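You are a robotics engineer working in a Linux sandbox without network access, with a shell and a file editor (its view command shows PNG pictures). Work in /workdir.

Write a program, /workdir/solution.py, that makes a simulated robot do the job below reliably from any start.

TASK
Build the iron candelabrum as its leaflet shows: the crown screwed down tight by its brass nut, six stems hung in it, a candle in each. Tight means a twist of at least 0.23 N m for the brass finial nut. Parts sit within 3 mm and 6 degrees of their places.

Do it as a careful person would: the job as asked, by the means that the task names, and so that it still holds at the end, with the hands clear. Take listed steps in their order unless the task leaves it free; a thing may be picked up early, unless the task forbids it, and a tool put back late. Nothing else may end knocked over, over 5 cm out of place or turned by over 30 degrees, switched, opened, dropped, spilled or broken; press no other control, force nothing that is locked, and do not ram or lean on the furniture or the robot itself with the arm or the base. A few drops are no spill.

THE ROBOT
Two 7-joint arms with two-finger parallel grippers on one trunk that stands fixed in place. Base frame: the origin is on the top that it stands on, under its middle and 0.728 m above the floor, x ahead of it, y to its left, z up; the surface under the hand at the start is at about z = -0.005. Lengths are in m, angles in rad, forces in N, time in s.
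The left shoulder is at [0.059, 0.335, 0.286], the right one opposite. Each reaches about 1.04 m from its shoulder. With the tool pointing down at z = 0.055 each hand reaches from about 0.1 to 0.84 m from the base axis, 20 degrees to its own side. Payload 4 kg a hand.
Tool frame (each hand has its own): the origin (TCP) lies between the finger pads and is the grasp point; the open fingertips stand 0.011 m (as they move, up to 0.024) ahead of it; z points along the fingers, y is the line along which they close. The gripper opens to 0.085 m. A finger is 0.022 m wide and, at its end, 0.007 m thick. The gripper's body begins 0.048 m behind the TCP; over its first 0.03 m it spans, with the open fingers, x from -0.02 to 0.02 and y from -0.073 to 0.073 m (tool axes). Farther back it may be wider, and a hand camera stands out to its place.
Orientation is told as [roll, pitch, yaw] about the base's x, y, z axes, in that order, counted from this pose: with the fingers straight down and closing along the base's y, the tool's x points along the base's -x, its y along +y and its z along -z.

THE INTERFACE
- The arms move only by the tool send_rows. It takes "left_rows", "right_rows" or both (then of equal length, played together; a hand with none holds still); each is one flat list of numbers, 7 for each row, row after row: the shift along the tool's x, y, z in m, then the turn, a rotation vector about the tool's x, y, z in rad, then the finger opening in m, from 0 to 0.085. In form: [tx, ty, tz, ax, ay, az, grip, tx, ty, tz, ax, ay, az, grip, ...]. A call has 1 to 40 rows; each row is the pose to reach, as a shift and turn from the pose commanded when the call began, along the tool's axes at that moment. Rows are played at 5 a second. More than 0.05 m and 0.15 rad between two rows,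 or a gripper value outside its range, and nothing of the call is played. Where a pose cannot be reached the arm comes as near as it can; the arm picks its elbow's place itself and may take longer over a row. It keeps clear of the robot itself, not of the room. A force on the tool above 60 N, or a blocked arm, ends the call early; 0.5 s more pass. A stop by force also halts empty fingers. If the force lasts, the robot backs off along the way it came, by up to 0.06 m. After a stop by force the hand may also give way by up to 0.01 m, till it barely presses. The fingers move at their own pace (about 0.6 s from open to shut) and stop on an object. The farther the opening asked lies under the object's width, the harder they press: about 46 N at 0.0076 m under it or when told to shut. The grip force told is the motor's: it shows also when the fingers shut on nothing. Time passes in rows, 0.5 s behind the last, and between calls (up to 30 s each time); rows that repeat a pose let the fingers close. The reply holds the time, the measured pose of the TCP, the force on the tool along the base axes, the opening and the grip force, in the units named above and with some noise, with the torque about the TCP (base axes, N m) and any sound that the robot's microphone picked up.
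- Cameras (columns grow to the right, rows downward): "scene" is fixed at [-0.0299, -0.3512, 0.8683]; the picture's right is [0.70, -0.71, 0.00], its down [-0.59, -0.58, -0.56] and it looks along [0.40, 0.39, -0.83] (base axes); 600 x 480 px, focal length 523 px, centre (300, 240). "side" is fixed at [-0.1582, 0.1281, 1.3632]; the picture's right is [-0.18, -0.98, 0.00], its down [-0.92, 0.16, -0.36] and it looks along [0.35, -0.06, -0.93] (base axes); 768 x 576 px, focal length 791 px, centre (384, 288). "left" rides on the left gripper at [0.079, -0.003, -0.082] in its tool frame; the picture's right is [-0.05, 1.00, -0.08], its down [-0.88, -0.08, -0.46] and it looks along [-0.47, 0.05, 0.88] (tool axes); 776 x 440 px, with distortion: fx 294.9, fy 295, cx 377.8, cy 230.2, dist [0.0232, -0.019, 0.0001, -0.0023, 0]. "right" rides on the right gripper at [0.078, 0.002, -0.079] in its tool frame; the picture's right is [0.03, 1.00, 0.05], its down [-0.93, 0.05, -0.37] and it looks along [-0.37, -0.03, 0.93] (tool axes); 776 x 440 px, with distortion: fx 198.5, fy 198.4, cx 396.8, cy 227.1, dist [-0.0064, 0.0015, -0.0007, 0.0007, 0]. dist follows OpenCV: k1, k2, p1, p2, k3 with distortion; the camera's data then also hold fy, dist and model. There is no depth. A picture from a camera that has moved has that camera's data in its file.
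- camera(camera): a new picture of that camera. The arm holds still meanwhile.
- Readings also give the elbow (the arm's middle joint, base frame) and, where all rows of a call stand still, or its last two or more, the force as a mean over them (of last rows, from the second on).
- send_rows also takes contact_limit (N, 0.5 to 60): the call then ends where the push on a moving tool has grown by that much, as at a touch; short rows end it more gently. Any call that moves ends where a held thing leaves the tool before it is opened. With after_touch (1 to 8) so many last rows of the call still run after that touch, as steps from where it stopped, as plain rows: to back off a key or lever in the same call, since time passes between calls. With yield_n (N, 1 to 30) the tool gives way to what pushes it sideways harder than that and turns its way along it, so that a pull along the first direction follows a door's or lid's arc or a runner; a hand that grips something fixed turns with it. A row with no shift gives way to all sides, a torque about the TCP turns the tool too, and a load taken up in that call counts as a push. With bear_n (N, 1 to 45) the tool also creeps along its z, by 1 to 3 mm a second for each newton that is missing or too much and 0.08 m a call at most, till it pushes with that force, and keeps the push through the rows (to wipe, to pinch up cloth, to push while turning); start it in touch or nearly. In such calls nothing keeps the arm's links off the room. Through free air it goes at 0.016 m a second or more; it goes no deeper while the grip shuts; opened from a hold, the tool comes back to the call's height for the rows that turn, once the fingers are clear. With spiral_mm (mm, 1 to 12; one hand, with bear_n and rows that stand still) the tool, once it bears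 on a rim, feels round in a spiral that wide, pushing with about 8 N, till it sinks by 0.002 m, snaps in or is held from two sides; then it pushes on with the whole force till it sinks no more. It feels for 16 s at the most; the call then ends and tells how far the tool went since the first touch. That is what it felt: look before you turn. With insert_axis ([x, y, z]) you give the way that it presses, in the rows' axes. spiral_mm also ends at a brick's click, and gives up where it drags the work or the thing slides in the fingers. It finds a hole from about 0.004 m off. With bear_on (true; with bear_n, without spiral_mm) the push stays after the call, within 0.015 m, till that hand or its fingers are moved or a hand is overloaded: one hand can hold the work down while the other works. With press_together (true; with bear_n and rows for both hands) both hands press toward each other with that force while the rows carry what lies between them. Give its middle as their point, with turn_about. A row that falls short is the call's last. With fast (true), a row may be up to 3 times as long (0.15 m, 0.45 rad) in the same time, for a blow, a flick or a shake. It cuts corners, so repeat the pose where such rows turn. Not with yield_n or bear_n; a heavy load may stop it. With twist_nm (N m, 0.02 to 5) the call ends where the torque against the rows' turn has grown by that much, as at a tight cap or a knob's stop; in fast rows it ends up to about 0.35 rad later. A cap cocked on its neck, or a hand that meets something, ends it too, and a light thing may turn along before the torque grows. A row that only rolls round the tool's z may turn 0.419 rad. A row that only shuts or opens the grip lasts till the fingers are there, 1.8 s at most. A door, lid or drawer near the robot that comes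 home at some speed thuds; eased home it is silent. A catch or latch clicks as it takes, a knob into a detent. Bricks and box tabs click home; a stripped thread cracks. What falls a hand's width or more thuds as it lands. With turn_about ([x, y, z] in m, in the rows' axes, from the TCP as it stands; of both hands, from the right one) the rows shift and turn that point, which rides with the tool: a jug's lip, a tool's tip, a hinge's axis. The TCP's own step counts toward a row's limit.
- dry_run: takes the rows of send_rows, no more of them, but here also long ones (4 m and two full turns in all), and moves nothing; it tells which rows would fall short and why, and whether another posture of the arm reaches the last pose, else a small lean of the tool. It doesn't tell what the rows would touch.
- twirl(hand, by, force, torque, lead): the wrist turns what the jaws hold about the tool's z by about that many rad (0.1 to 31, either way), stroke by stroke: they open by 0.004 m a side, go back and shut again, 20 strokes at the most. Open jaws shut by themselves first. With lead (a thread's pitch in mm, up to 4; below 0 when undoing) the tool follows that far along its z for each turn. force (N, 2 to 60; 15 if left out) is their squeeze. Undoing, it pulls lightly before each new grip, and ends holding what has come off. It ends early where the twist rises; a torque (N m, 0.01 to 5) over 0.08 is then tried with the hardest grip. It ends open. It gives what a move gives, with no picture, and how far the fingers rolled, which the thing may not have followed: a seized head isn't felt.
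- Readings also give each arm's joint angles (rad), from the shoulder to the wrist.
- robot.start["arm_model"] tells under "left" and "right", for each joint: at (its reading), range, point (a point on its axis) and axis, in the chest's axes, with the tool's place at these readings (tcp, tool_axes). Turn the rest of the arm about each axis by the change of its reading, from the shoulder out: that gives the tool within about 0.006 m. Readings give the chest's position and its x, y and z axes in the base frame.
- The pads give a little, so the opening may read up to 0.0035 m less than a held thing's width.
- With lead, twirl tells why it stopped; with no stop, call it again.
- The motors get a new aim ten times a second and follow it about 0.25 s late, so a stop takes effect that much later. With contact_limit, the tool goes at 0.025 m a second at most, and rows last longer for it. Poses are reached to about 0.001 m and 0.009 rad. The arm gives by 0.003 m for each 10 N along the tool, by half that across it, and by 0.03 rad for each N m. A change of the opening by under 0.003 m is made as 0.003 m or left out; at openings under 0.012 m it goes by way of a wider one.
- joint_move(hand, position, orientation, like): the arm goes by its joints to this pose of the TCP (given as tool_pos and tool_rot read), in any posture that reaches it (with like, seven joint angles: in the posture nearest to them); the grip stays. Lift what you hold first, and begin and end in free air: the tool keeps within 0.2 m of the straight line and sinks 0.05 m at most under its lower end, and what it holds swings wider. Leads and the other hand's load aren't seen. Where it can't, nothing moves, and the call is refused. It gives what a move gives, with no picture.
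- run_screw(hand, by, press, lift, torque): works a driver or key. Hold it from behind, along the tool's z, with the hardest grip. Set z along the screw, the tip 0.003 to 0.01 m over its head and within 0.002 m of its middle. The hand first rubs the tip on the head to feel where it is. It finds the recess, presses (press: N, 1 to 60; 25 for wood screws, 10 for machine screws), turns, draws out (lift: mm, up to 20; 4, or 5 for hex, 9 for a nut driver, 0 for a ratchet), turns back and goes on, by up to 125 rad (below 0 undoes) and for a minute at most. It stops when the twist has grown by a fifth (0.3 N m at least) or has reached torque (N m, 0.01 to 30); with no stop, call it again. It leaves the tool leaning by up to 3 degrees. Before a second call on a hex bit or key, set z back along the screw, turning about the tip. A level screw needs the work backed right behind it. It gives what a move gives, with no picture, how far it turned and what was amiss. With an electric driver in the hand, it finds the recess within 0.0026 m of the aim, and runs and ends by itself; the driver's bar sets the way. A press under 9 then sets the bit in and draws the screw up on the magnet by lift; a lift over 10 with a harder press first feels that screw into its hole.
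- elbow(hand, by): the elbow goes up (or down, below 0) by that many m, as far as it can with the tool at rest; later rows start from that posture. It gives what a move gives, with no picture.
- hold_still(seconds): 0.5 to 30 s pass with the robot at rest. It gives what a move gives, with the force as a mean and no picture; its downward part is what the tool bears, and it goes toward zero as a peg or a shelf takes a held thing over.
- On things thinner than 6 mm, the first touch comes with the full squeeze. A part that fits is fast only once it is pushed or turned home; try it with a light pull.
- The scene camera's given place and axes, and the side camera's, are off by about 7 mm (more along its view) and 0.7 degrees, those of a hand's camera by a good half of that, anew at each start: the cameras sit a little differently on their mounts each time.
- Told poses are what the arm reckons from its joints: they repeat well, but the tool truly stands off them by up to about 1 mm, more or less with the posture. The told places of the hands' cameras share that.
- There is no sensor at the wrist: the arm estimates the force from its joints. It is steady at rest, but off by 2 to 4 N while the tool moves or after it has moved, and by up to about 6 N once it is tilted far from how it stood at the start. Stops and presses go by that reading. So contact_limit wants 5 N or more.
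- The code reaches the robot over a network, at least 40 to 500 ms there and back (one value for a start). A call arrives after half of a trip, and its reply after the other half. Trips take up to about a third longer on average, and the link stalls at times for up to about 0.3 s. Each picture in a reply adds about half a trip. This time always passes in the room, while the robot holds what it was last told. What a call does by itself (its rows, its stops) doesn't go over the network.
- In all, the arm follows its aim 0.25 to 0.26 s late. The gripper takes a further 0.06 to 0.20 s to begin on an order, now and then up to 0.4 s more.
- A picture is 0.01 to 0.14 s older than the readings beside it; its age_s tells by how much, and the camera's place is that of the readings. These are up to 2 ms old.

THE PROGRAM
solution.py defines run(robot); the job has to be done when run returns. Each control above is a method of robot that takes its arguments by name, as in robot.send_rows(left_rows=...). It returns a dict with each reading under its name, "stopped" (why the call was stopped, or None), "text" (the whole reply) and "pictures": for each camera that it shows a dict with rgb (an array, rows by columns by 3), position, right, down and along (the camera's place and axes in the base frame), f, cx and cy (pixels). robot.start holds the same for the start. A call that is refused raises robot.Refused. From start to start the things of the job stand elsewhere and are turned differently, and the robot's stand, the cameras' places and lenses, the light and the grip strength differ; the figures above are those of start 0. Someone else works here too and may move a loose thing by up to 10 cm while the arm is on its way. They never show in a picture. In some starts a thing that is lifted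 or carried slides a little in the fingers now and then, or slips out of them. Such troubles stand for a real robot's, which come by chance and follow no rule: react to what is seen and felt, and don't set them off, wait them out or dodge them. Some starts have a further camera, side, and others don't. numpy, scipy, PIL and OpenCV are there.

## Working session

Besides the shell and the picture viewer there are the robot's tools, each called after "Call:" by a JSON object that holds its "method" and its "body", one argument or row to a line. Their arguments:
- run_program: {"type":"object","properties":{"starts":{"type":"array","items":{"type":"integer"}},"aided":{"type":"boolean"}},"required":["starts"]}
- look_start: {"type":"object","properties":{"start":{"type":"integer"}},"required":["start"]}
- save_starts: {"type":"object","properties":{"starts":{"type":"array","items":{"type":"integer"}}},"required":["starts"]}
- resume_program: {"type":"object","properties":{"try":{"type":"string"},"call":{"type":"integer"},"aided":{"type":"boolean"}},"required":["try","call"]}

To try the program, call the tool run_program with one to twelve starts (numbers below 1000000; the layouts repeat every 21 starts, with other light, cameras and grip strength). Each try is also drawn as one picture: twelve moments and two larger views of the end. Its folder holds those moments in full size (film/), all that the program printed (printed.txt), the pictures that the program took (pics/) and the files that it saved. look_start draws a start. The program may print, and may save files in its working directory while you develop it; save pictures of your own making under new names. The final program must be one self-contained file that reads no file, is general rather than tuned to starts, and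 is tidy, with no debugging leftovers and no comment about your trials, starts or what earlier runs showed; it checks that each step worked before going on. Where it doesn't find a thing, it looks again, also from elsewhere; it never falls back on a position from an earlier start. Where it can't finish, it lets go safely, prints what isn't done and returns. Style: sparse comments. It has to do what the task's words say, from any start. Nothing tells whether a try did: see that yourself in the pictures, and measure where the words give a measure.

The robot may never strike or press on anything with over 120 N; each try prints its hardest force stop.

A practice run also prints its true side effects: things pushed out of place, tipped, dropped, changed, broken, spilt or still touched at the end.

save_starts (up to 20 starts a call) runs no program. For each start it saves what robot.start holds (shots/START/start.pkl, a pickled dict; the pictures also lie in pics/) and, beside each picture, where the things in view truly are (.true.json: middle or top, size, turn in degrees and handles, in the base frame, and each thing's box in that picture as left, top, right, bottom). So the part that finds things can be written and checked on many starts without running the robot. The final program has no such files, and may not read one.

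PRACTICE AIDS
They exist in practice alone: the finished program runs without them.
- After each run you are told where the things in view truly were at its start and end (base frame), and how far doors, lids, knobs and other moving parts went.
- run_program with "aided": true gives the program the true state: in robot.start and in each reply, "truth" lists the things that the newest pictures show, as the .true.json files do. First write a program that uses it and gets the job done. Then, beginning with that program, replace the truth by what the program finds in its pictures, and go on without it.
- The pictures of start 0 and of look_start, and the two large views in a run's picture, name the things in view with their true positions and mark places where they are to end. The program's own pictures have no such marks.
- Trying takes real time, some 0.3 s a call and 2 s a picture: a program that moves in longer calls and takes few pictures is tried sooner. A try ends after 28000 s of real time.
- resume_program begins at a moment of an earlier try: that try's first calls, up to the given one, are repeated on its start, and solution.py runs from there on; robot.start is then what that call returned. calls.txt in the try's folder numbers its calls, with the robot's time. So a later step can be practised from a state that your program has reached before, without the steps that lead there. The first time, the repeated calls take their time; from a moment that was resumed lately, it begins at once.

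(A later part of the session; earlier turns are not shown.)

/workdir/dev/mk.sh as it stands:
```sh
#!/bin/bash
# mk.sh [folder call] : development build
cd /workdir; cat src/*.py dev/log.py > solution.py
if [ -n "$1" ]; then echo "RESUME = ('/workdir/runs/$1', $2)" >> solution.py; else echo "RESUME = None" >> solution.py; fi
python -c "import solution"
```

View /workdir/v/a.png

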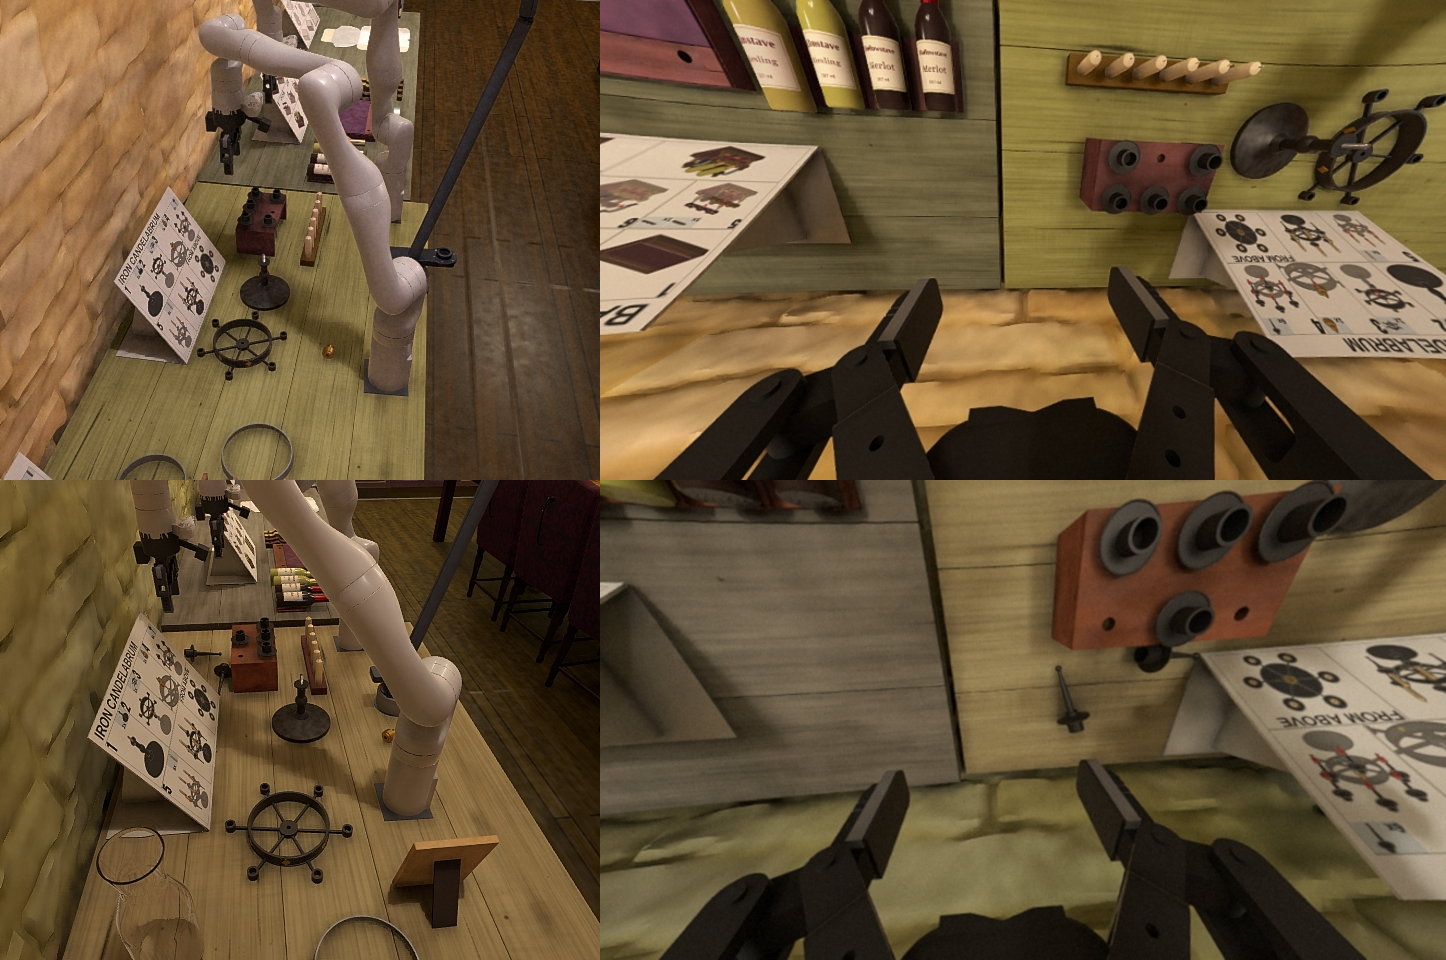

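```bash
cd /workdir && dev/mk.sh && cat src/85_skills.py && cat src/55_bench.py
```

```text
# ---------------------------------------------------------------- handling the parts

# Well above the 0.23 N m that count as tight, since the arm only estimates the twist; lower if the pads slip.
FINAL_TORQUES = 0.38, 0.38, 0.38, 0.36, 0.33, 0.3, 0.3
# Forces, each used while the part is short of its seat by more than the length beside it.
PUSHES = (6, 0.002), (12, 0.002), (20, 0.002)
CANDLE_PUSHES = (11, -0.004), (20, 0.001), (30, 0.002), (36, 0.003)


class Fitter(Surveyor):
    def __init__(self, robot):
        super().__init__(robot)
        self.visit, self.failed = None, []
        self.tight = False

    def shunned(self, arm, tools):
        """The extra cost of tool poses like those at which something went wrong."""
        cost = np.zeros(len(tools))
        for visit in self.failed:
            alike = (norm(tools[:, :3, 3] - visit.tool[:3, 3]) < 0.03) & (np.sum(tools[:, :3, :3] * visit.tool[:3, :3], (1, 2)) > 2.7)
            cost += 4 * alike * (visit.arm is arm)
        return cost

    def expect(self, thing, views, least=FAINT):
        if not self.confirm(thing, views, least=least):
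            self.bench.lose(thing)
            raise Trouble(f'the {thing.shape.name} is not where it should be')

    def check_ends(self, candle, views):
        """The ends of a lying candle are best told apart from close by."""
        guesses = candle, candle.moved(along_axis(-candle.axis, candle.at(0.089)))
        same, flipped = (fit(guess, views, slack(0.001, 0.003, 0.03), neighbours(candle, self.bench.things), guess.T[:3, :3])
                         for guess in guesses)
        if flipped.match > same.match + 0.025:
            candle.T = flipped.T
            raise Trouble('the candle lies the other way round')

    def grasp(self, visit):
        """Closes the fingers on a thing and returns it as it sits between them."""
        arm, thing, self.visit = visit.arm, visit.site.thing, visit
        grip = inverse(thing.T) @ visit.tool
        arm.fingers(visit.opening)
        self.travel(arm, shifted(visit.tool, visit.empty), visit.first)
        arm.way_out, views = [arm.T], []
        for share in (0.45, 0):
            views.append(self.snap(arm))
            self.expect(thing, views, FAINT if share else 0.8 * thing.match)
            arm.glide(shifted(thing.T @ grip, visit.empty * share), 0.005, contact_limit=8)
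        if thing.shape is CANDLE and not visit.site.carrier:
            self.check_ends(thing, views)
        arm.fingers(visit.grip.width - 0.0045 if thing.shape is CANDLE else 0, 2)
        if not max(visit.grip.width - 0.0035, 0.0007) < arm.width < visit.grip.width + visit.grip.play + 0.0035:
            arm.fingers(visit.opening)
            raise Trouble(f'the fingers missed the {thing.shape.name}')
        off = (inverse(arm.T) @ thing.T @ grip)[:3, 3]
        return thing.moved(arm.T @ shifted(inverse(grip), off * (1, 0, 1)))

    def take(self, visit):
        arm, thing = visit.arm, self.grasp(visit)
        arm.hold(thing)
        self.bench.things.remove(visit.site.thing)
        start = arm.T
        for shift in visit.loaded:
            if arm.line(shifted(start, shift), 0.005, contact_limit=15):
                arm.line(start, 0.005, contact_limit=25)
                self.let_go(arm, thing, visit)
                raise Trouble(f'the {thing.shape.name} is caught')
        arm.way_out = []

    def shove(self, visit):
        """Moves a thing a short way, just above the table."""
        arm, thing = visit.arm, visit.site.thing
        self.grasp(visit)
        start = arm.T
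        for shift in visit.loaded:
            if arm.line(shifted(start, shift), 0.005, contact_limit=30 if thing.shape is FOOT else 12):
                break
        shift = (arm.T[:3, 3] - start[:3, 3]) * (1, 1, 0)
        arm.line(shifted(start, shift), 0.003)
        thing.T = shifted(thing.T, shift)
        self.let_go(arm, thing, visit)

    def see_load(self, arm):
        """Sees how the part sits in the hand now. Returns the view, and whether one view is too little to go by."""
        view, guess = self.snap(arm), arm.held
        fits = [fit_held(guess, view, self.bench.things, *give) for give in ((0.001, 0.0007), (0.002, 0.006), (0.007, 0.009))]
        best = int(np.argmax([found.match - 0.05 * k for k, found in enumerate(fits)]))
        if fits[best].match > FAINT:
            arm.hold(fits[best])
        return view, best == 2 or 0 < fits[best].match < FAINT

    def check_load(self, arm):
        view, doubtful = self.see_load(arm)
        if doubtful:
            raise Askew(f'the {arm.load.shape.name} has moved in the fingers')
        return view

    def inspect(self, arm):
        """Has the other hand look from both sides at the part that this one holds."""
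        R, tcp, middle = arm.T[:3, :3], arm.T[:3, 3], arm.held.points().mean(axis=0)
        across = R[:, 1] * np.sign(R[:, 1] @ (self.other(arm).chain.shoulder - tcp))
        views = [view for turn in (-0.5, 0.5) for view in self.look(middle, np.arctan2(across[1], across[0]) + turn, 1.2, 0.24, close=True)]
        views.append(self.snap(arm))
        guesses = [(arm.held, give) for give in (0.003, 0.007, 0.014)]
        guesses += [(arm.held.moved(turned(arm.T, across * turn, tcp + 0.014 * R[:, 2])), 0.007) for turn in np.linspace(-1.1, 1.1, 12)]
        fits = [fit(guess, views, np.array([give, 0.0007, give, 0.02, 25 * give, 0.02, 0]), self.bench.things, R, tcp, 3)
                for guess, give in guesses]
        arm.hold(max(fits, key=lambda found: found.match - 0.1 * angle_of(found.axis, arm.held.axis)))
        return views

    def put(self, arm, goals):
        """Puts the held part down at the best of the goals. Returns whether there was a way."""
        self.visit = visit = best_visit(self.reach(arm), goals, Grip(inverse(arm.load.T), arm.width), arm.q, False, self.shunned)
        if visit:
            self.travel(arm, shifted(visit.tool, visit.loaded[-1]), visit.first)
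            arm.way_out = [arm.T]
            self.let_go(arm, self.insert(arm, visit.site) if visit.site.carrier else self.lay(arm, visit.site.thing), visit)
        return bool(visit)

    def let_go(self, arm, thing, visit):
        if thing not in self.bench.things:
            self.bench.add(thing)
        arm.load, arm.way_out = None, [shifted(arm.T, visit.empty)]
        arm.fingers(visit.opening, 2)
        arm.glide(arm.way_out[0], 0.012)
        arm.way_out = []
        self.expect(thing, [self.snap(arm)])

    @staticmethod
    def aim(arm, bottom, axis):
        """The tool pose that gives the held part this bottom and axis."""
        held = arm.held
        return shifted(turned(arm.T, swing(held.axis, axis), held.at(0)), bottom - held.at(0))

    def lay(self, arm, goal):
        self.check_load(arm)
        T = self.aim(arm, goal.at(0), goal.axis)
        arm.glide(shifted(T, EZ * 0.025), 0.015)
        if not arm.line(shifted(T, -EZ * 0.008), 0.003, contact_limit=5) or arm.T[2, 3] > T[2, 3] + 0.008:
            raise Trouble(f'the {goal.shape.name} did not come to lie on the table')
        return arm.held.moved(shifted(T @ arm.load.T, (arm.T[:3, 3] - T[:3, 3]) * (1, 1, 0)))

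    def insert(self, arm, site):
        """Lowers the held part into its seat by eye and by touch."""
        shape, carrier = site.thing.shape, site.carrier
        spot, entry = carry(inverse(carrier.T), site.thing.at(0)), ENTRY[shape] * carrier.size

        def above(height):
            return self.aim(arm, carry(carrier.T, spot + EZ * entry) + EZ * (height - entry), EZ)

        def off():
            return arm.held.at(0) - carry(carrier.T, spot)

        def entered():
            return norm(off()[:2]) < 0.006 and off()[2] < 0.7 * entry

        def press(force, rows, **options):
            arm.line(arm.T, rest=rows, bear_n=force, insert_axis=(-arm.T[2, :3]).tolist(), **options)

        for gap, within in ((0.011, 0.003), (0.006, 0.0008)):
            view = self.check_load(arm)
            if in_sight(carrier, view, self.bench.things + [arm.held]) > (0.3 if carrier.shape is CROWN else 0.05):
                self.expect(carrier, [view])
            arm.glide(above(entry + gap), 0.005, within, contact_limit=7)
        touched = arm.line(above(-0.006), 0.004 if shape is STEM else 0.002, contact_limit=6)
        if touched and off()[2] > 0.5 * entry:
            press(6, 2, spiral_mm=3.5)
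            if shape is CANDLE and entered():
                # Its push fit would keep the tilt that the spiral leaves.
                arm.line(above(off()[2]), 0.002)
        for force, short in CANDLE_PUSHES if shape is CANDLE else PUSHES:
            if entered() and off()[2] > short:
                if force > 25:
                    arm.fingers(0)
                press(force, int(8 + off()[2] / 0.003))
                if force > 15:
                    self.see_load(arm)
        if norm(off()[:2]) > 0.006 or not -0.0048 < off()[2] < min(0.6 * entry, 0.005):
            arm.way_out.insert(0, shifted(arm.T, EZ * (arm.way_out[0][2, 3] - arm.T[2, 3])))
            raise Askew(f'the {shape.name} did not find its seat')
        return arm.held.moved(pose((above(0) @ arm.load.T)[:3, :3], carry(carrier.T, spot)))

    def twirl(self, arm, by, torque):
        """Turns the nut on. Returns whether the twist rose to the torque."""
        stopped = arm.read(self.robot.twirl(hand=arm.name, by=by, force=20, lead=1000 * PITCH, torque=torque))
        arm.grip = min(arm.width, WIDE)
        if stopped and 'twist' not in stopped:
            raise Trouble(f'the nut could not be turned: {stopped}')
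        return bool(stopped)

    def steady(self, crown, arm):
        """Has the other hand hold the crown by an eye, clear of this hand as it rolls."""
        helper = self.other(arm)
        sweep = placed(arm.T @ np.array([pose(rot(EZ * k * np.pi / 8)) for k in range(16)]), CAMERA_BALLS).reshape(-1, 4)
        reach, site = Reach(helper, self.bench, np.vstack([self.body(helper), sweep]), [crown]), Site(crown, [(0, [EZ * 0.001])])
        visits = [best_visit(reach, [site], grip, helper.q, True, self.shunned) for grip in eye_grips(crown.size)]
        visit = min(filter(None, visits), key=lambda visit: visit.cost, default=None)
        if visit:
            self.grasp(visit)
        return visit

    def run_down(self, arm, travel):
        start = arm.T[:3, 3]
        for turns in range(2, 13, 2):
            if self.twirl(arm, 4 * np.pi, 0.13):
                return
            arm.line(pose(arm.T[:3, :3], start - EZ * min(turns * PITCH, travel)))
        raise Trouble('the nut does not go down')

    def is_down(self, nut, crown, view):
        low, high = (fit(nut.moved(pose(p=crown.at(HUB_TOP + gap))), [view], slack(0.0006)).match for gap in (0, NUT_TRAVEL))
        return low > high

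    def tighten(self, visit):
        """Screws the nut down till the twist has twice been reached with the foot standing still."""
        arm, nut, crown = visit.arm, visit.site.thing, visit.site.carrier
        self.grasp(visit)
        lowest = arm.T[2, 3] - max((nut.at(0) - crown.at(HUB_TOP))[2], 0)
        hold, reached, slipped, proofs = None, False, False, 0
        for torque in FINAL_TORQUES:
            if not (reached or slipped):
                self.run_down(arm, arm.T[2, 3] - lowest)
                nut.T = pose(p=crown.at(HUB_TOP))
            arm.line(shifted(arm.T, EZ * (lowest - arm.T[2, 3])))
            self.expect(crown, [self.snap(arm)])
            before, reached = crown.T, self.twirl(arm, 0.55, torque)
            self.expect(crown, [self.snap(arm)])
            slipped = apart(before, crown.T)[1] > (0.07 if hold else 0.03)
            proofs += reached and not slipped
            if proofs == 2:
                break
            if slipped and not hold:
                hold = self.steady(crown, arm)
        if hold:
            self.let_go(hold.arm, crown, hold)
        self.visit = visit
        self.let_go(arm, nut, visit)
        if not self.is_down(nut, crown, self.snap(arm)):
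            nut.T = pose(p=crown.at(HUB_TOP + NUT_TRAVEL))
            raise Trouble('the nut is not down')
        if not proofs:
            raise Trouble('the nut did not come tight')
        self.tight = True


# ---------------------------------------------------------------- what is known of the workplace

AREA = (-0.15, -0.9), (0.85, 0.8)
TALLEST = 0.35


class Bench:
    """Ghosts are things that may or may not be there: the arms keep clear of them too."""

    def __init__(self):
        self.table, self.wall, self.size = 0.0, None, 1.0
        self.things, self.ghosts = [], []
        self.depths = []
        self.surface = self.clutter = np.zeros((0, 3))
        self.cells = Grid(*AREA, 0.02)
        self.unseen = np.full(self.cells.points.shape[:2], TALLEST)
        self.outside = np.ones_like(self.unseen)

    def all(self, shape):
        return [thing for thing in self.things if thing.shape is shape]

    def the(self, shape):
        return next(iter(self.all(shape)), None)

    def seats(self, shape):
        """Where things of this shape belong, as far as what carries them is in place: pairs of seat and carrier."""
        if shape is FOOT:
            return [(foot, None) for foot in self.all(FOOT)]
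        below, spots = SEATS.get(shape, (FOOT, ()))
        return [(Thing(shape, carrier.T @ pose(p=spot * self.size), self.size), carrier)
                for carrier in self.mounted(below) for spot in spots]

    def mounted(self, shape):
        seats = self.seats(shape)
        return [thing for thing in self.all(shape) if any(thing.is_at(seat, 0.016 if shape is NUT else 0.006) for seat, _ in seats)]

    def free_seats(self, shape):
        mounted = self.mounted(shape)
        return [(seat, carrier) for seat, carrier in self.seats(shape) if not any(thing.is_at(seat, 0.02) for thing in mounted)]

    def assembly(self):
        return [thing for shape in (FOOT, *SEATS) for thing in self.mounted(shape)]

    def holes(self, shape):
        """Where things of this shape stand in the kit as it is laid out."""
        holder, spots = HOLES.get(shape, (None, ()))
        return [(Thing(shape, carrier.T @ pose(p=spot * self.size), self.size), carrier) for carrier in self.all(holder) for spot in spots]

    def empty_places(self, shape):
        return [place for place, _ in self.holes(shape) + self.seats(shape) if not any(thing.is_at(place, 0.022) for thing in self.things)]

    def extent(self, margin):
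        points = np.vstack([thing.points()[:, :2] for thing in self.things + self.ghosts])
        return np.maximum(points.min(axis=0) - margin, AREA[0]), np.minimum(points.max(axis=0) + margin, AREA[1])

    def correct(self, thing, found):
        """Moves a thing to where it was found; the candelabrum moves as a whole."""
        change = found.T @ inverse(thing.T)
        whole = thing.shape in (FOOT, CROWN) and thing in self.assembly()
        for part in self.assembly() if whole else [thing]:
            part.T = change @ part.T

    def add(self, thing):
        self.things.append(thing)
        self.outside = np.minimum(self.outside, spatial.cKDTree(thing.points()[::9, :2]).query(self.cells.points)[0])
        if len(self.all(thing.shape)) == COUNTS[thing.shape]:
            self.ghosts = [ghost for ghost in self.ghosts if ghost.shape is not thing.shape]

    def lose(self, thing):
        """Gives up a thing that is not where it was, with all that it carried."""
        for other in [other for other in self.things if self.socket(other) is thing]:
            self.lose(other)
        self.things.remove(thing)
        self.ghosts.append(thing)

    def loose(self, shape):
        mounted = self.mounted(shape)
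        return [thing for thing in self.all(shape) if thing not in mounted]

    def solid(self, without=()):
        return np.vstack([thing.points() for thing in self.things + self.ghosts if thing not in without] + [self.clutter])

    def socket(self, thing):
        """What the thing is stuck in or on, if anything."""
        places = self.holes(thing.shape) + self.seats(thing.shape)
        return next((carrier for place, carrier in places if thing.is_at(place, 0.022)), None)

    def chart(self, depths):
        """Notes the surfaces, and up to which height each cell of the top may hide something."""
        self.depths += depths
        self.surface = surfaces(self.depths)
        self.wall = wall_plane(self.surface) or self.wall
        space = Grid((*AREA[0], 0.03), (*AREA[1], TALLEST), 0.02).points
        agree, deny, _ = poll(self.depths, space.reshape(-1, 3))
        clear = ((deny >= 2) & (deny > agree)).reshape(space.shape[:3])
        self.unseen = ndimage.median_filter(np.where(clear, space[..., 2], TALLEST).min(axis=2), 3)
        self.sift()

    def sift(self):
        """Keeps as clutter the surfaces that the table, the wall and the known things do not explain."""
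        points = self.surface[self.surface[:, 2] > self.table + 0.018]
        if self.wall:
            points = points[points @ self.wall[0] < self.wall[1] - 0.025]
        away = np.ones(len(points))
        if self.things:
            away = spatial.cKDTree(np.vstack([t.points() for t in self.things])).query(points, distance_upper_bound=0.1)[0]
        points, away = points[away > 0.014], away[away > 0.014]
        cells = tuple(((points - points.min(axis=0, initial=0)) / 0.01).astype(int).T)
        filled = np.zeros([c.max(initial=0) + 1 for c in cells], bool)
        filled[cells] = True
        labels = ndimage.label(filled, np.ones((3, 3, 3)))[0][cells]
        points = points[np.bincount(labels, away > 0.04)[labels] >= 12]
        self.clutter = np.vstack([points, self.backs(points[points[:, 2] > self.table + 0.15])])

    def backs(self, tall):
        """Fills the unseen space next to tall things, whose backs and tops the cameras miss."""
        cells = self.cells.points
        kit = np.vstack([thing.points() for thing in self.things] + [np.zeros((0, 3))])
        to_tall, to_kit = (spatial.cKDTree(points[:, :2]).query(cells)[0] for points in (tall, kit))
        hidden = (to_tall < 0.055) & (to_kit > 0.04) & (self.unseen > 0.22)
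        return np.vstack([np.insert(cells[hidden & (self.unseen > z)], 2, z, axis=1) for z in np.arange(0.06, TALLEST, 0.02)])

    def fence(self, bases):
        """Notes how far each cell lies outside the zone that the kit and the arms' bases span."""
        sides = spatial.ConvexHull(np.vstack([thing.points() for thing in self.things] + bases)[:, :2]).equations
        self.outside = np.max(self.cells.points @ sides[:, :2].T + sides[:, 2], axis=-1)

    def beyond(self, points):
        return ndimage.map_coordinates(self.outside, self.cells.index(points[..., :2]), order=1, mode='nearest')

    def hazard(self, balls):
        """How deep each set of balls dips into space where something may stand: glass, the unseen, or a thing that was moved."""
        centres, radii = balls[..., :3], balls[..., 3]
        unseen = ndimage.map_coordinates(self.unseen, self.cells.index(centres[..., :2]), order=1, mode='nearest')
        tallest = TALLEST + (np.clip(6 * (centres @ self.wall[0] + radii + 0.1 - self.wall[1]), 0, 1) if self.wall else 0)
        heights = np.maximum(unseen - 0.03, tallest * np.clip((self.beyond(centres) + radii - 0.05) / 0.06, -0.1, 1))
        for ghost in self.ghosts:
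            near = norm(centres[..., :2] - ghost.at(0)[:2]) - radii < (0.24 if ghost.shape in (FOOT, CROWN) else 0.14)
            heights = np.maximum(heights, np.where(near, ghost.points()[:, 2].max() + 0.02, -1))
        return 100 * np.sum(np.clip(heights - centres[..., 2] + radii, 0, 0.1) * (radii + 0.002), -1)
```

Call:
{"method": "run_program", "body": {
  "starts": [1004,1007],
  "aided": true
}}

```text
start 1004: the program ran to its end; ended at 1403 s after 473 calls; force stops 0; side effects: none; picture: runs/031_start1004/film.png
truly, at the start (base frame, m): candelabrum foot middle [0.384, 0.074, 0.065], turned -174.0 degrees; iron crown ring middle [0.411, 0.268, 0.01], turned -99.0 degrees; iron candle stem middle [0.399, -0.118, 0.063], turned -94.0 degrees; thin dinner candle middle [0.281, -0.072, 0.045], turned -94.0 degrees; iron candle stem middle [0.411, -0.219, 0.014], turned -3.0 degrees; thin dinner candle middle [0.278, -0.117, 0.045], turned -94.0 degrees; iron candle stem middle [0.391, -0.246, 0.063], turned -94.0 degrees; thin dinner candle middle [0.275, -0.162, 0.045], turned -94.0 degrees; iron candle stem middle [0.463, -0.122, 0.063], turned -94.0 degrees; thin dinner candle middle [0.272, -0.206, 0.045], turned -94.0 degrees; iron candle stem middle [0.459, -0.187, 0.063], turned -94.0 degrees; thin dinner candle middle [0.269, -0.251, 0.045], turned -94.0 degrees; iron candle stem middle [0.455, -0.251, 0.063], turned -94.0 degrees; thin dinner candle middle [0.266, -0.295, 0.045], turned -94.0 degrees; brass finial nut middle [0.199, 0.271, 0.012], turned -104.0 degrees; candelabrum leaflet middle [0.611, 0.144, 0.12], turned -93.0 degrees
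truly, at the end (base frame, m): candelabrum foot middle [0.386, 0.073, 0.065], turned 160.0 degrees; iron crown ring middle [0.386, 0.073, 0.122], turned -146.0 degrees; iron candle stem middle [0.478, 0.028, 0.103], turned -81.0 degrees; thin dinner candle middle [0.301, 0.016, 0.177], turned -86.0 degrees; iron candle stem middle [0.411, -0.219, 0.014], turned -3.0 degrees; thin dinner candle middle [0.393, -0.03, 0.177], turned -71.0 degrees; iron candle stem middle [0.301, 0.016, 0.103], turned -37.0 degrees; thin dinner candle middle [0.478, 0.028, 0.177], turned -72.0 degrees; iron candle stem middle [0.471, 0.13, 0.103], turned -41.0 degrees; thin dinner candle middle [0.471, 0.13, 0.177], turned -71.0 degrees; iron candle stem middle [0.294, 0.118, 0.103], turned -128.0 degrees; thin dinner candle middle [0.294, 0.119, 0.177], turned -116.0 degrees; iron candle stem middle [0.393, -0.03, 0.103], turned -75.0 degrees; thin dinner candle middle [0.266, -0.295, 0.045], turned -94.0 degrees; brass finial nut middle [0.386, 0.073, 0.141], turned 105.0 degrees; turned oak post middle [0.039, -0.624, 0.064], turned -94.0 degrees

start 1007: the program ran to its end; ended at 1983 s after 753 calls; force stops 0; side effects: none; picture: runs/031_start1007/film.png
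truly, at the start (base frame, m): candelabrum foot middle [0.259, 0.065, 0.075], turned 158.0 degrees; iron crown ring middle [0.309, 0.393, 0.013], turned -67.0 degrees; iron candle stem middle [0.338, -0.12, 0.072], turned -89.0 degrees; thin dinner candle middle [0.199, -0.08, 0.052], turned -89.0 degrees; iron candle stem middle [0.339, -0.192, 0.072], turned -89.0 degrees; thin dinner candle middle [0.2, -0.13, 0.052], turned -89.0 degrees; iron candle stem middle [0.341, -0.264, 0.072], turned -89.0 degrees; thin dinner candle middle [0.201, -0.18, 0.052], turned -89.0 degrees; iron candle stem middle [0.471, -0.119, 0.017], turned 166.0 degrees; thin dinner candle middle [0.202, -0.23, 0.052], turned -89.0 degrees; iron candle stem middle [0.412, -0.191, 0.072], turned -89.0 degrees; thin dinner candle middle [0.203, -0.28, 0.052], turned -89.0 degrees; iron candle stem middle [0.534, -0.27, 0.017], turned -72.0 degrees; thin dinner candle middle [0.204, -0.33, 0.052], turned -89.0 degrees; brass finial nut middle [0.041, 0.139, 0.015], turned -149.0 degrees; candelabrum leaflet middle [0.569, 0.162, 0.131], turned -89.0 degrees
truly, at the end (base frame, m): candelabrum foot middle [0.259, 0.065, 0.075], turned 157.0 degrees; iron crown ring middle [0.259, 0.066, 0.138], turned -11.0 degrees; iron candle stem middle [0.184, -0.021, 0.117], turned -22.0 degrees; thin dinner candle middle [0.184, -0.022, 0.2], turned -100.0 degrees; iron candle stem middle [0.372, 0.045, 0.117], turned -81.0 degrees; thin dinner candle middle [0.298, -0.043, 0.2], turned -71.0 degrees; iron candle stem middle [0.222, 0.175, 0.117], turned -70.0 degrees; thin dinner candle middle [0.372, 0.045, 0.199], turned -53.0 degrees; iron candle stem middle [0.146, 0.088, 0.117], turned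 69.0 degrees; thin dinner candle middle [0.335, 0.153, 0.2], turned -39.0 degrees; iron candle stem middle [0.334, 0.153, 0.117], turned -37.0 degrees; thin dinner candle middle [0.222, 0.175, 0.199], turned -71.0 degrees; iron candle stem middle [0.297, -0.042, 0.117], turned 55.0 degrees; thin dinner candle middle [0.146, 0.088, 0.199], turned -128.0 degrees; brass finial nut middle [0.259, 0.065, 0.159], turned 108.0 degrees; turned oak post middle [-0.005, -0.577, 0.093], turned -89.0 degrees
```

```bash
cd /workdir && for r in 1004 1007; do echo == $r; grep -v '^    #\|   see\|   held' runs/031_start$r/printed.txt | cut -c1-150 | grep -v "INSERT\|inserted\|^ *$" | head -90; done
```

```text
== 1004
 FOUND 
     foot [383.2 74.8 -1.9] t0.0 m0.69 
     crown [410.7 268.6 -2.0] t0.0 m0.58 
     rack [426.5 -183.6 -2.0] t0.0 m0.64 
     strip [273.3 -183.3 -2.0] t0.0 m0.68 missing ['nut', 'stem', 'candle'] hints []
 FOUND missing ['nut', 'stem', 'candle'] hints []
 FOUND 
     nut [203.0 292.0 13.5] t92.5 m0.53 
     stem [454.7 -249.9 11.2] t0.2 m0.61 
     stem [390.2 -245.4 11.2] t0.3 m0.62 
     stem [458.7 -186.1 11.2] t0.2 m0.61 
     stem [463.4 -121.7 11.2] t0.2 m0.60 
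     stem [398.2 -117.5 11.3] t0.3 m0.63 
     candle [266.3 -295.0 2.9] t0.1 m0.74 
     candle [269.1 -249.8 3.1] t0.3 m0.76 
     candle [272.0 -205.9 3.2] t0.2 m0.67 
     candle [275.0 -161.0 3.2] t0.1 m0.67 
     candle [278.0 -116.5 3.3] t0.2 m0.67 
     candle [280.9 -71.7 3.2] t0.2 m0.66 missing ['stem'] hints []
 FOUND missing ['stem'] hints []
 FOUND missing ['stem'] hints []
 FOUND missing ['stem'] hints ['[442.0 -202.3 9.7]']
 FOUND 
     stem [409.6 -268.2 1.2] t76.2 m0.50 missing [] hints []
STEP at call 115 t294 cpu74 [0, 0, 0, 0]
 GRASP crown [411.1 268.8 -2.5] t0.0 right cost 1.2 lean 0 w3/21 way [0.0 0.0 110.0]
STEP at call 134 t340 cpu78 [1, 0, 0, 0]
 GRASP nut [203.2 291.8 11.8] t91.7 right cost 3.0 lean 46 w28/46 way [0.0 0.0 110.0]
STEP at call 155 t382 cpu80 [1, 1, 0, 0]
 GRASP nut [383.7 74.9 127.3] t0.0 left cost 2.1 lean 0 w28/46 way [-0.0 -0.0 9.4]
 GRASP crown [383.4 73.8 109.6] t0.0 right cost 2.8 lean 44 w18/36 way [0.0 0.0 1.0]
 STEADY True
STEP at call 203 t687 cpu83 [1, 1, 0, 0]
 GRASP stem [398.2 -117.3 11.1] t0.4 left cost 1.5 lean 0 w23/41 way [0.4 -0.3 75.7]
STEP at call 225 t733 cpu86 [1, 1, 1, 0]
 GRASP stem [463.0 -121.4 11.2] t0.3 left cost 1.0 lean 0 w23/41 way [0.1 -0.4 75.7]
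STEP at call 246 t773 cpu88 [1, 1, 2, 0]
 GRASP stem [459.0 -186.1 11.1] t0.2 left cost 1.3 lean 0 w23/41 way [-0.1 -0.2 75.7]
STEP at call 266 t814 cpu91 [1, 1, 3, 0]
 GRASP stem [389.3 -245.6 10.8] t0.7 right cost 1.8 lean 0 w23/41 way [0.7 -0.5 75.7]
STEP at call 292 t872 cpu96 [1, 1, 4, 0]
 GRASP stem [454.9 -250.2 10.8] t0.2 right cost 1.2 lean 0 w23/41 way [-0.2 -0.2 75.7]
STEP at call 311 t910 cpu100 [1, 1, 5, 0]
 GRASP candle [280.2 -72.6 2.8] t1.0 right cost 1.1 lean 0 w18/36 way [-0.2 0.4 23.7]
STEP at call 337 t988 cpu116 [1, 1, 5, 1]
 GRASP candle [278.0 -117.1 3.3] t0.5 left cost 1.6 lean 0 w18/36 way [-0.2 0.0 23.7]
 SLOW jump by 0.8
 SLOW jump by 0.8
the left hand did not get through: out of reach
 FOUND missing [] hints []
STEP at call 383 t1112 cpu134 [1, 1, 5, 2]
 GRASP candle [274.6 -161.2 3.4] t0.0 left cost 1.0 lean 0 w18/36 way [0.0 -0.0 23.7]
 SLOW jump by 0.7
STEP at call 407 t1186 cpu148 [1, 1, 5, 3]
 GRASP candle [271.9 -206.0 3.0] t0.2 left cost 0.7 lean 0 w18/36 way [-0.1 -0.0 23.7]
STEP at call 432 t1258 cpu162 [1, 1, 5, 4]
 GRASP candle [268.8 -250.6 2.7] t0.3 left cost 1.0 lean 0 w18/36 way [0.0 -0.1 23.7]
STEP at call 456 t1332 cpu178 [1, 1, 5, 5]
 FOUND missing [] hints []
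STEP at call 470 t1377 cpu196 [1, 1, 5, 5]
Not done: 1 x stem not in place; 1 x candle not in place
END t1403 cpu210 calls 473 pics 126
== 1007
 FOUND 
     foot [258.8 65.9 -0.7] t0.0 m0.71 
     crown [309.3 393.3 -0.7] t0.0 m0.58 
     rack [376.0 -190.5 -0.9] t0.0 m0.64 
     strip [201.6 -204.1 -0.8] t0.0 m0.70 missing ['nut', 'stem', 'candle'] hints []
 FOUND missing ['nut', 'stem', 'candle'] hints []
 FOUND 
     nut [60.6 151.5 15.1] t89.3 m0.65 
     stem [341.0 -263.4 13.8] t0.2 m0.58 
     stem [411.4 -189.8 13.9] t0.3 m0.58 
     stem [339.5 -191.3 13.9] t0.2 m0.58 
     stem [337.8 -119.2 14.0] t0.1 m0.57 
     stem [481.9 -286.6 2.3] t75.7 m0.63 
     stem [425.3 -282.5 52.3] t108.0 m0.44 
     candle [204.4 -330.1 4.4] t0.2 m0.59 
     candle [203.4 -279.6 4.5] t0.3 m0.74 
     candle [202.2 -229.7 4.5] t0.0 m0.65 
     candle [201.5 -180.0 4.7] t0.2 m0.62 
     candle [200.1 -129.9 4.8] t0.2 m0.66 
     candle [199.3 -79.3 4.9] t0.2 m0.72 missing [] hints []
STEP at call 61 t130 cpu28 [0, 0, 0, 0]
 GRASP crown [309.4 393.4 -1.4] t0.0 right cost 1.5 lean 0 w3/21 way [0.0 0.0 110.0]
STEP at call 81 t187 cpu33 [1, 0, 0, 0]
 GRASP nut [60.6 151.5 15.1] t89.3 right cost 1.0 lean 0 w32/50 way [0.0 0.0 110.0]
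 LAY nut [273.8 325.9 14.5] t90.0 right cost 7.0 lean 6 w32/50 way [0.0 0.0 60.0]
the nut is not where it should be
 SLOW jump by 0.9
 FOUND 
     nut [268.6 320.5 15.2] t89.9 m0.63 missing [] hints []
STEP at call 122 t280 cpu39 [1, 0, 0, 0]
 GRASP nut [268.6 320.5 15.2] t89.9 left cost 3.6 lean 44 w32/42 way [0.0 0.0 110.0]
STEP at call 145 t325 cpu41 [1, 1, 0, 0]
 GRASP nut [259.1 65.4 144.5] t0.0 right cost 2.1 lean 0 w32/50 way [-0.0 0.0 10.0]
STEP at call 174 t567 cpu42 [1, 1, 0, 0]
 GRASP stem [337.8 -119.2 14.0] t0.1 right cost 1.1 lean 0 w26/44 way [0.2 -0.1 84.5]
 SLOW jump by 0.7
STEP at call 193 t605 cpu45 [1, 1, 1, 0]
 GRASP stem [339.5 -191.3 13.9] t0.2 right cost 1.2 lean 0 w26/44 way [0.2 -0.2 84.5]
 SLOW jump by 0.7
STEP at call 214 t647 cpu48 [1, 1, 2, 0]
 GRASP stem [411.4 -189.8 13.9] t0.3 right cost 1.1 lean 0 w26/44 way [0.4 -0.1 84.5]
STEP at call 233 t686 cpu51 [1, 1, 3, 0]
 GRASP stem [341.0 -263.4 13.8] t0.2 right cost 1.7 lean 0 w26/44 way [0.2 -0.1 84.5]
STEP at call 255 t730 cpu55 [1, 1, 4, 0]
 GRASP stem [481.9 -286.6 2.3] t75.7 right cost 3.3 lean 14 w26/43 way [0.0 0.0 110.0]
STEP at call 279 t782 cpu58 [1, 1, 5, 0]
 GRASP candle [199.3 -79.3 4.9] t0.2 left cost 2.0 lean 14 w20/38 way [-0.1 0.0 26.1]
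STEP at call 310 t872 cpu71 [1, 1, 5, 1]
 GRASP stem [425.3 -282.5 52.3] t108.0 left cost 31.8 lean 26 w26/34 way [-22.9 -10.1 3.0]
the stem is not where it should be
 FOUND missing ['stem'] hints ['[403.0 -252.2 47.9]']
 FOUND missing ['stem'] hints []
 FOUND missing ['stem'] hints []
 FOUND missing ['stem'] hints []
 FOUND missing ['stem'] hints []
 SLOW jump by 0.8
 SLOW jump by 0.9
 FOUND missing ['stem'] hints []
STEP at call 500 t1388 cpu147 [1, 1, 5, 1]
 GRASP candle [201.2 -129.1 5.0] t0.9 left cost 1.6 lean 0 w20/38 way [-0.4 -0.2 26.1]
STEP at call 528 t1467 cpu148 [1, 1, 5, 2]
 GRASP candle [201.7 -179.5 4.9] t0.5 left cost 0.4 lean 0 w20/38 way [-0.2 -0.0 26.1]
STEP at call 554 t1527 cpu150 [1, 1, 5, 3]
 GRASP candle [202.5 -230.0 4.9] t0.4 left cost 0.6 lean 0 w20/38 way [-0.2 0.1 26.1]
STEP at call 580 t1588 cpu151 [1, 1, 5, 4]
 GRASP candle [203.5 -280.5 4.7] t0.4 left cost 1.4 lean 0 w20/38 way [-0.1 0.1 26.1]
STEP at call 603 t1631 cpu153 [1, 1, 5, 5]
 FOUND missing ['stem'] hints []
 SLOW jump by 0.8
 FOUND missing ['stem'] hints []
 FOUND 
     stem [477.6 -62.4 3.6] t76.8 m0.55 missing [] hints []
STEP at call 654 t1752 cpu177 [1, 1, 5, 5]
 GRASP stem [477.6 -62.4 3.6] t76.8 right cost 24.2 lean 13 w5/13 way [0.0 0.0 110.0]
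 SLOW jump by 1.2
 LAY stem [253.2 260.3 2.3] t75.6 right cost 4.4 lean 16 w4/22 way [0.0 0.0 60.0]
STEP at call 678 t1813 cpu181 [1, 1, 5, 5]
 GRASP stem [253.0 259.5 2.5] t75.7 left cost 1.3 lean 30 w26/44 way [0.0 0.0 110.0]
 SLOW jump by 0.7
 SLOW jump by 0.8
STEP at call 707 t1877 cpu184 [1, 1, 6, 5]
 GRASP candle [203.8 -330.6 5.3] t0.2 left cost 0.9 lean 30 w20/38 way [0.0 0.1 26.1]
STEP at call 731 t1936 cpu186 [1, 1, 6, 6]
 FOUND missing [] hints []
STEP at call 749 t1972 cpu189 [1, 1, 6, 6]
The candelabrum is built.
END t1983 cpu189 calls 753 pics 177
```

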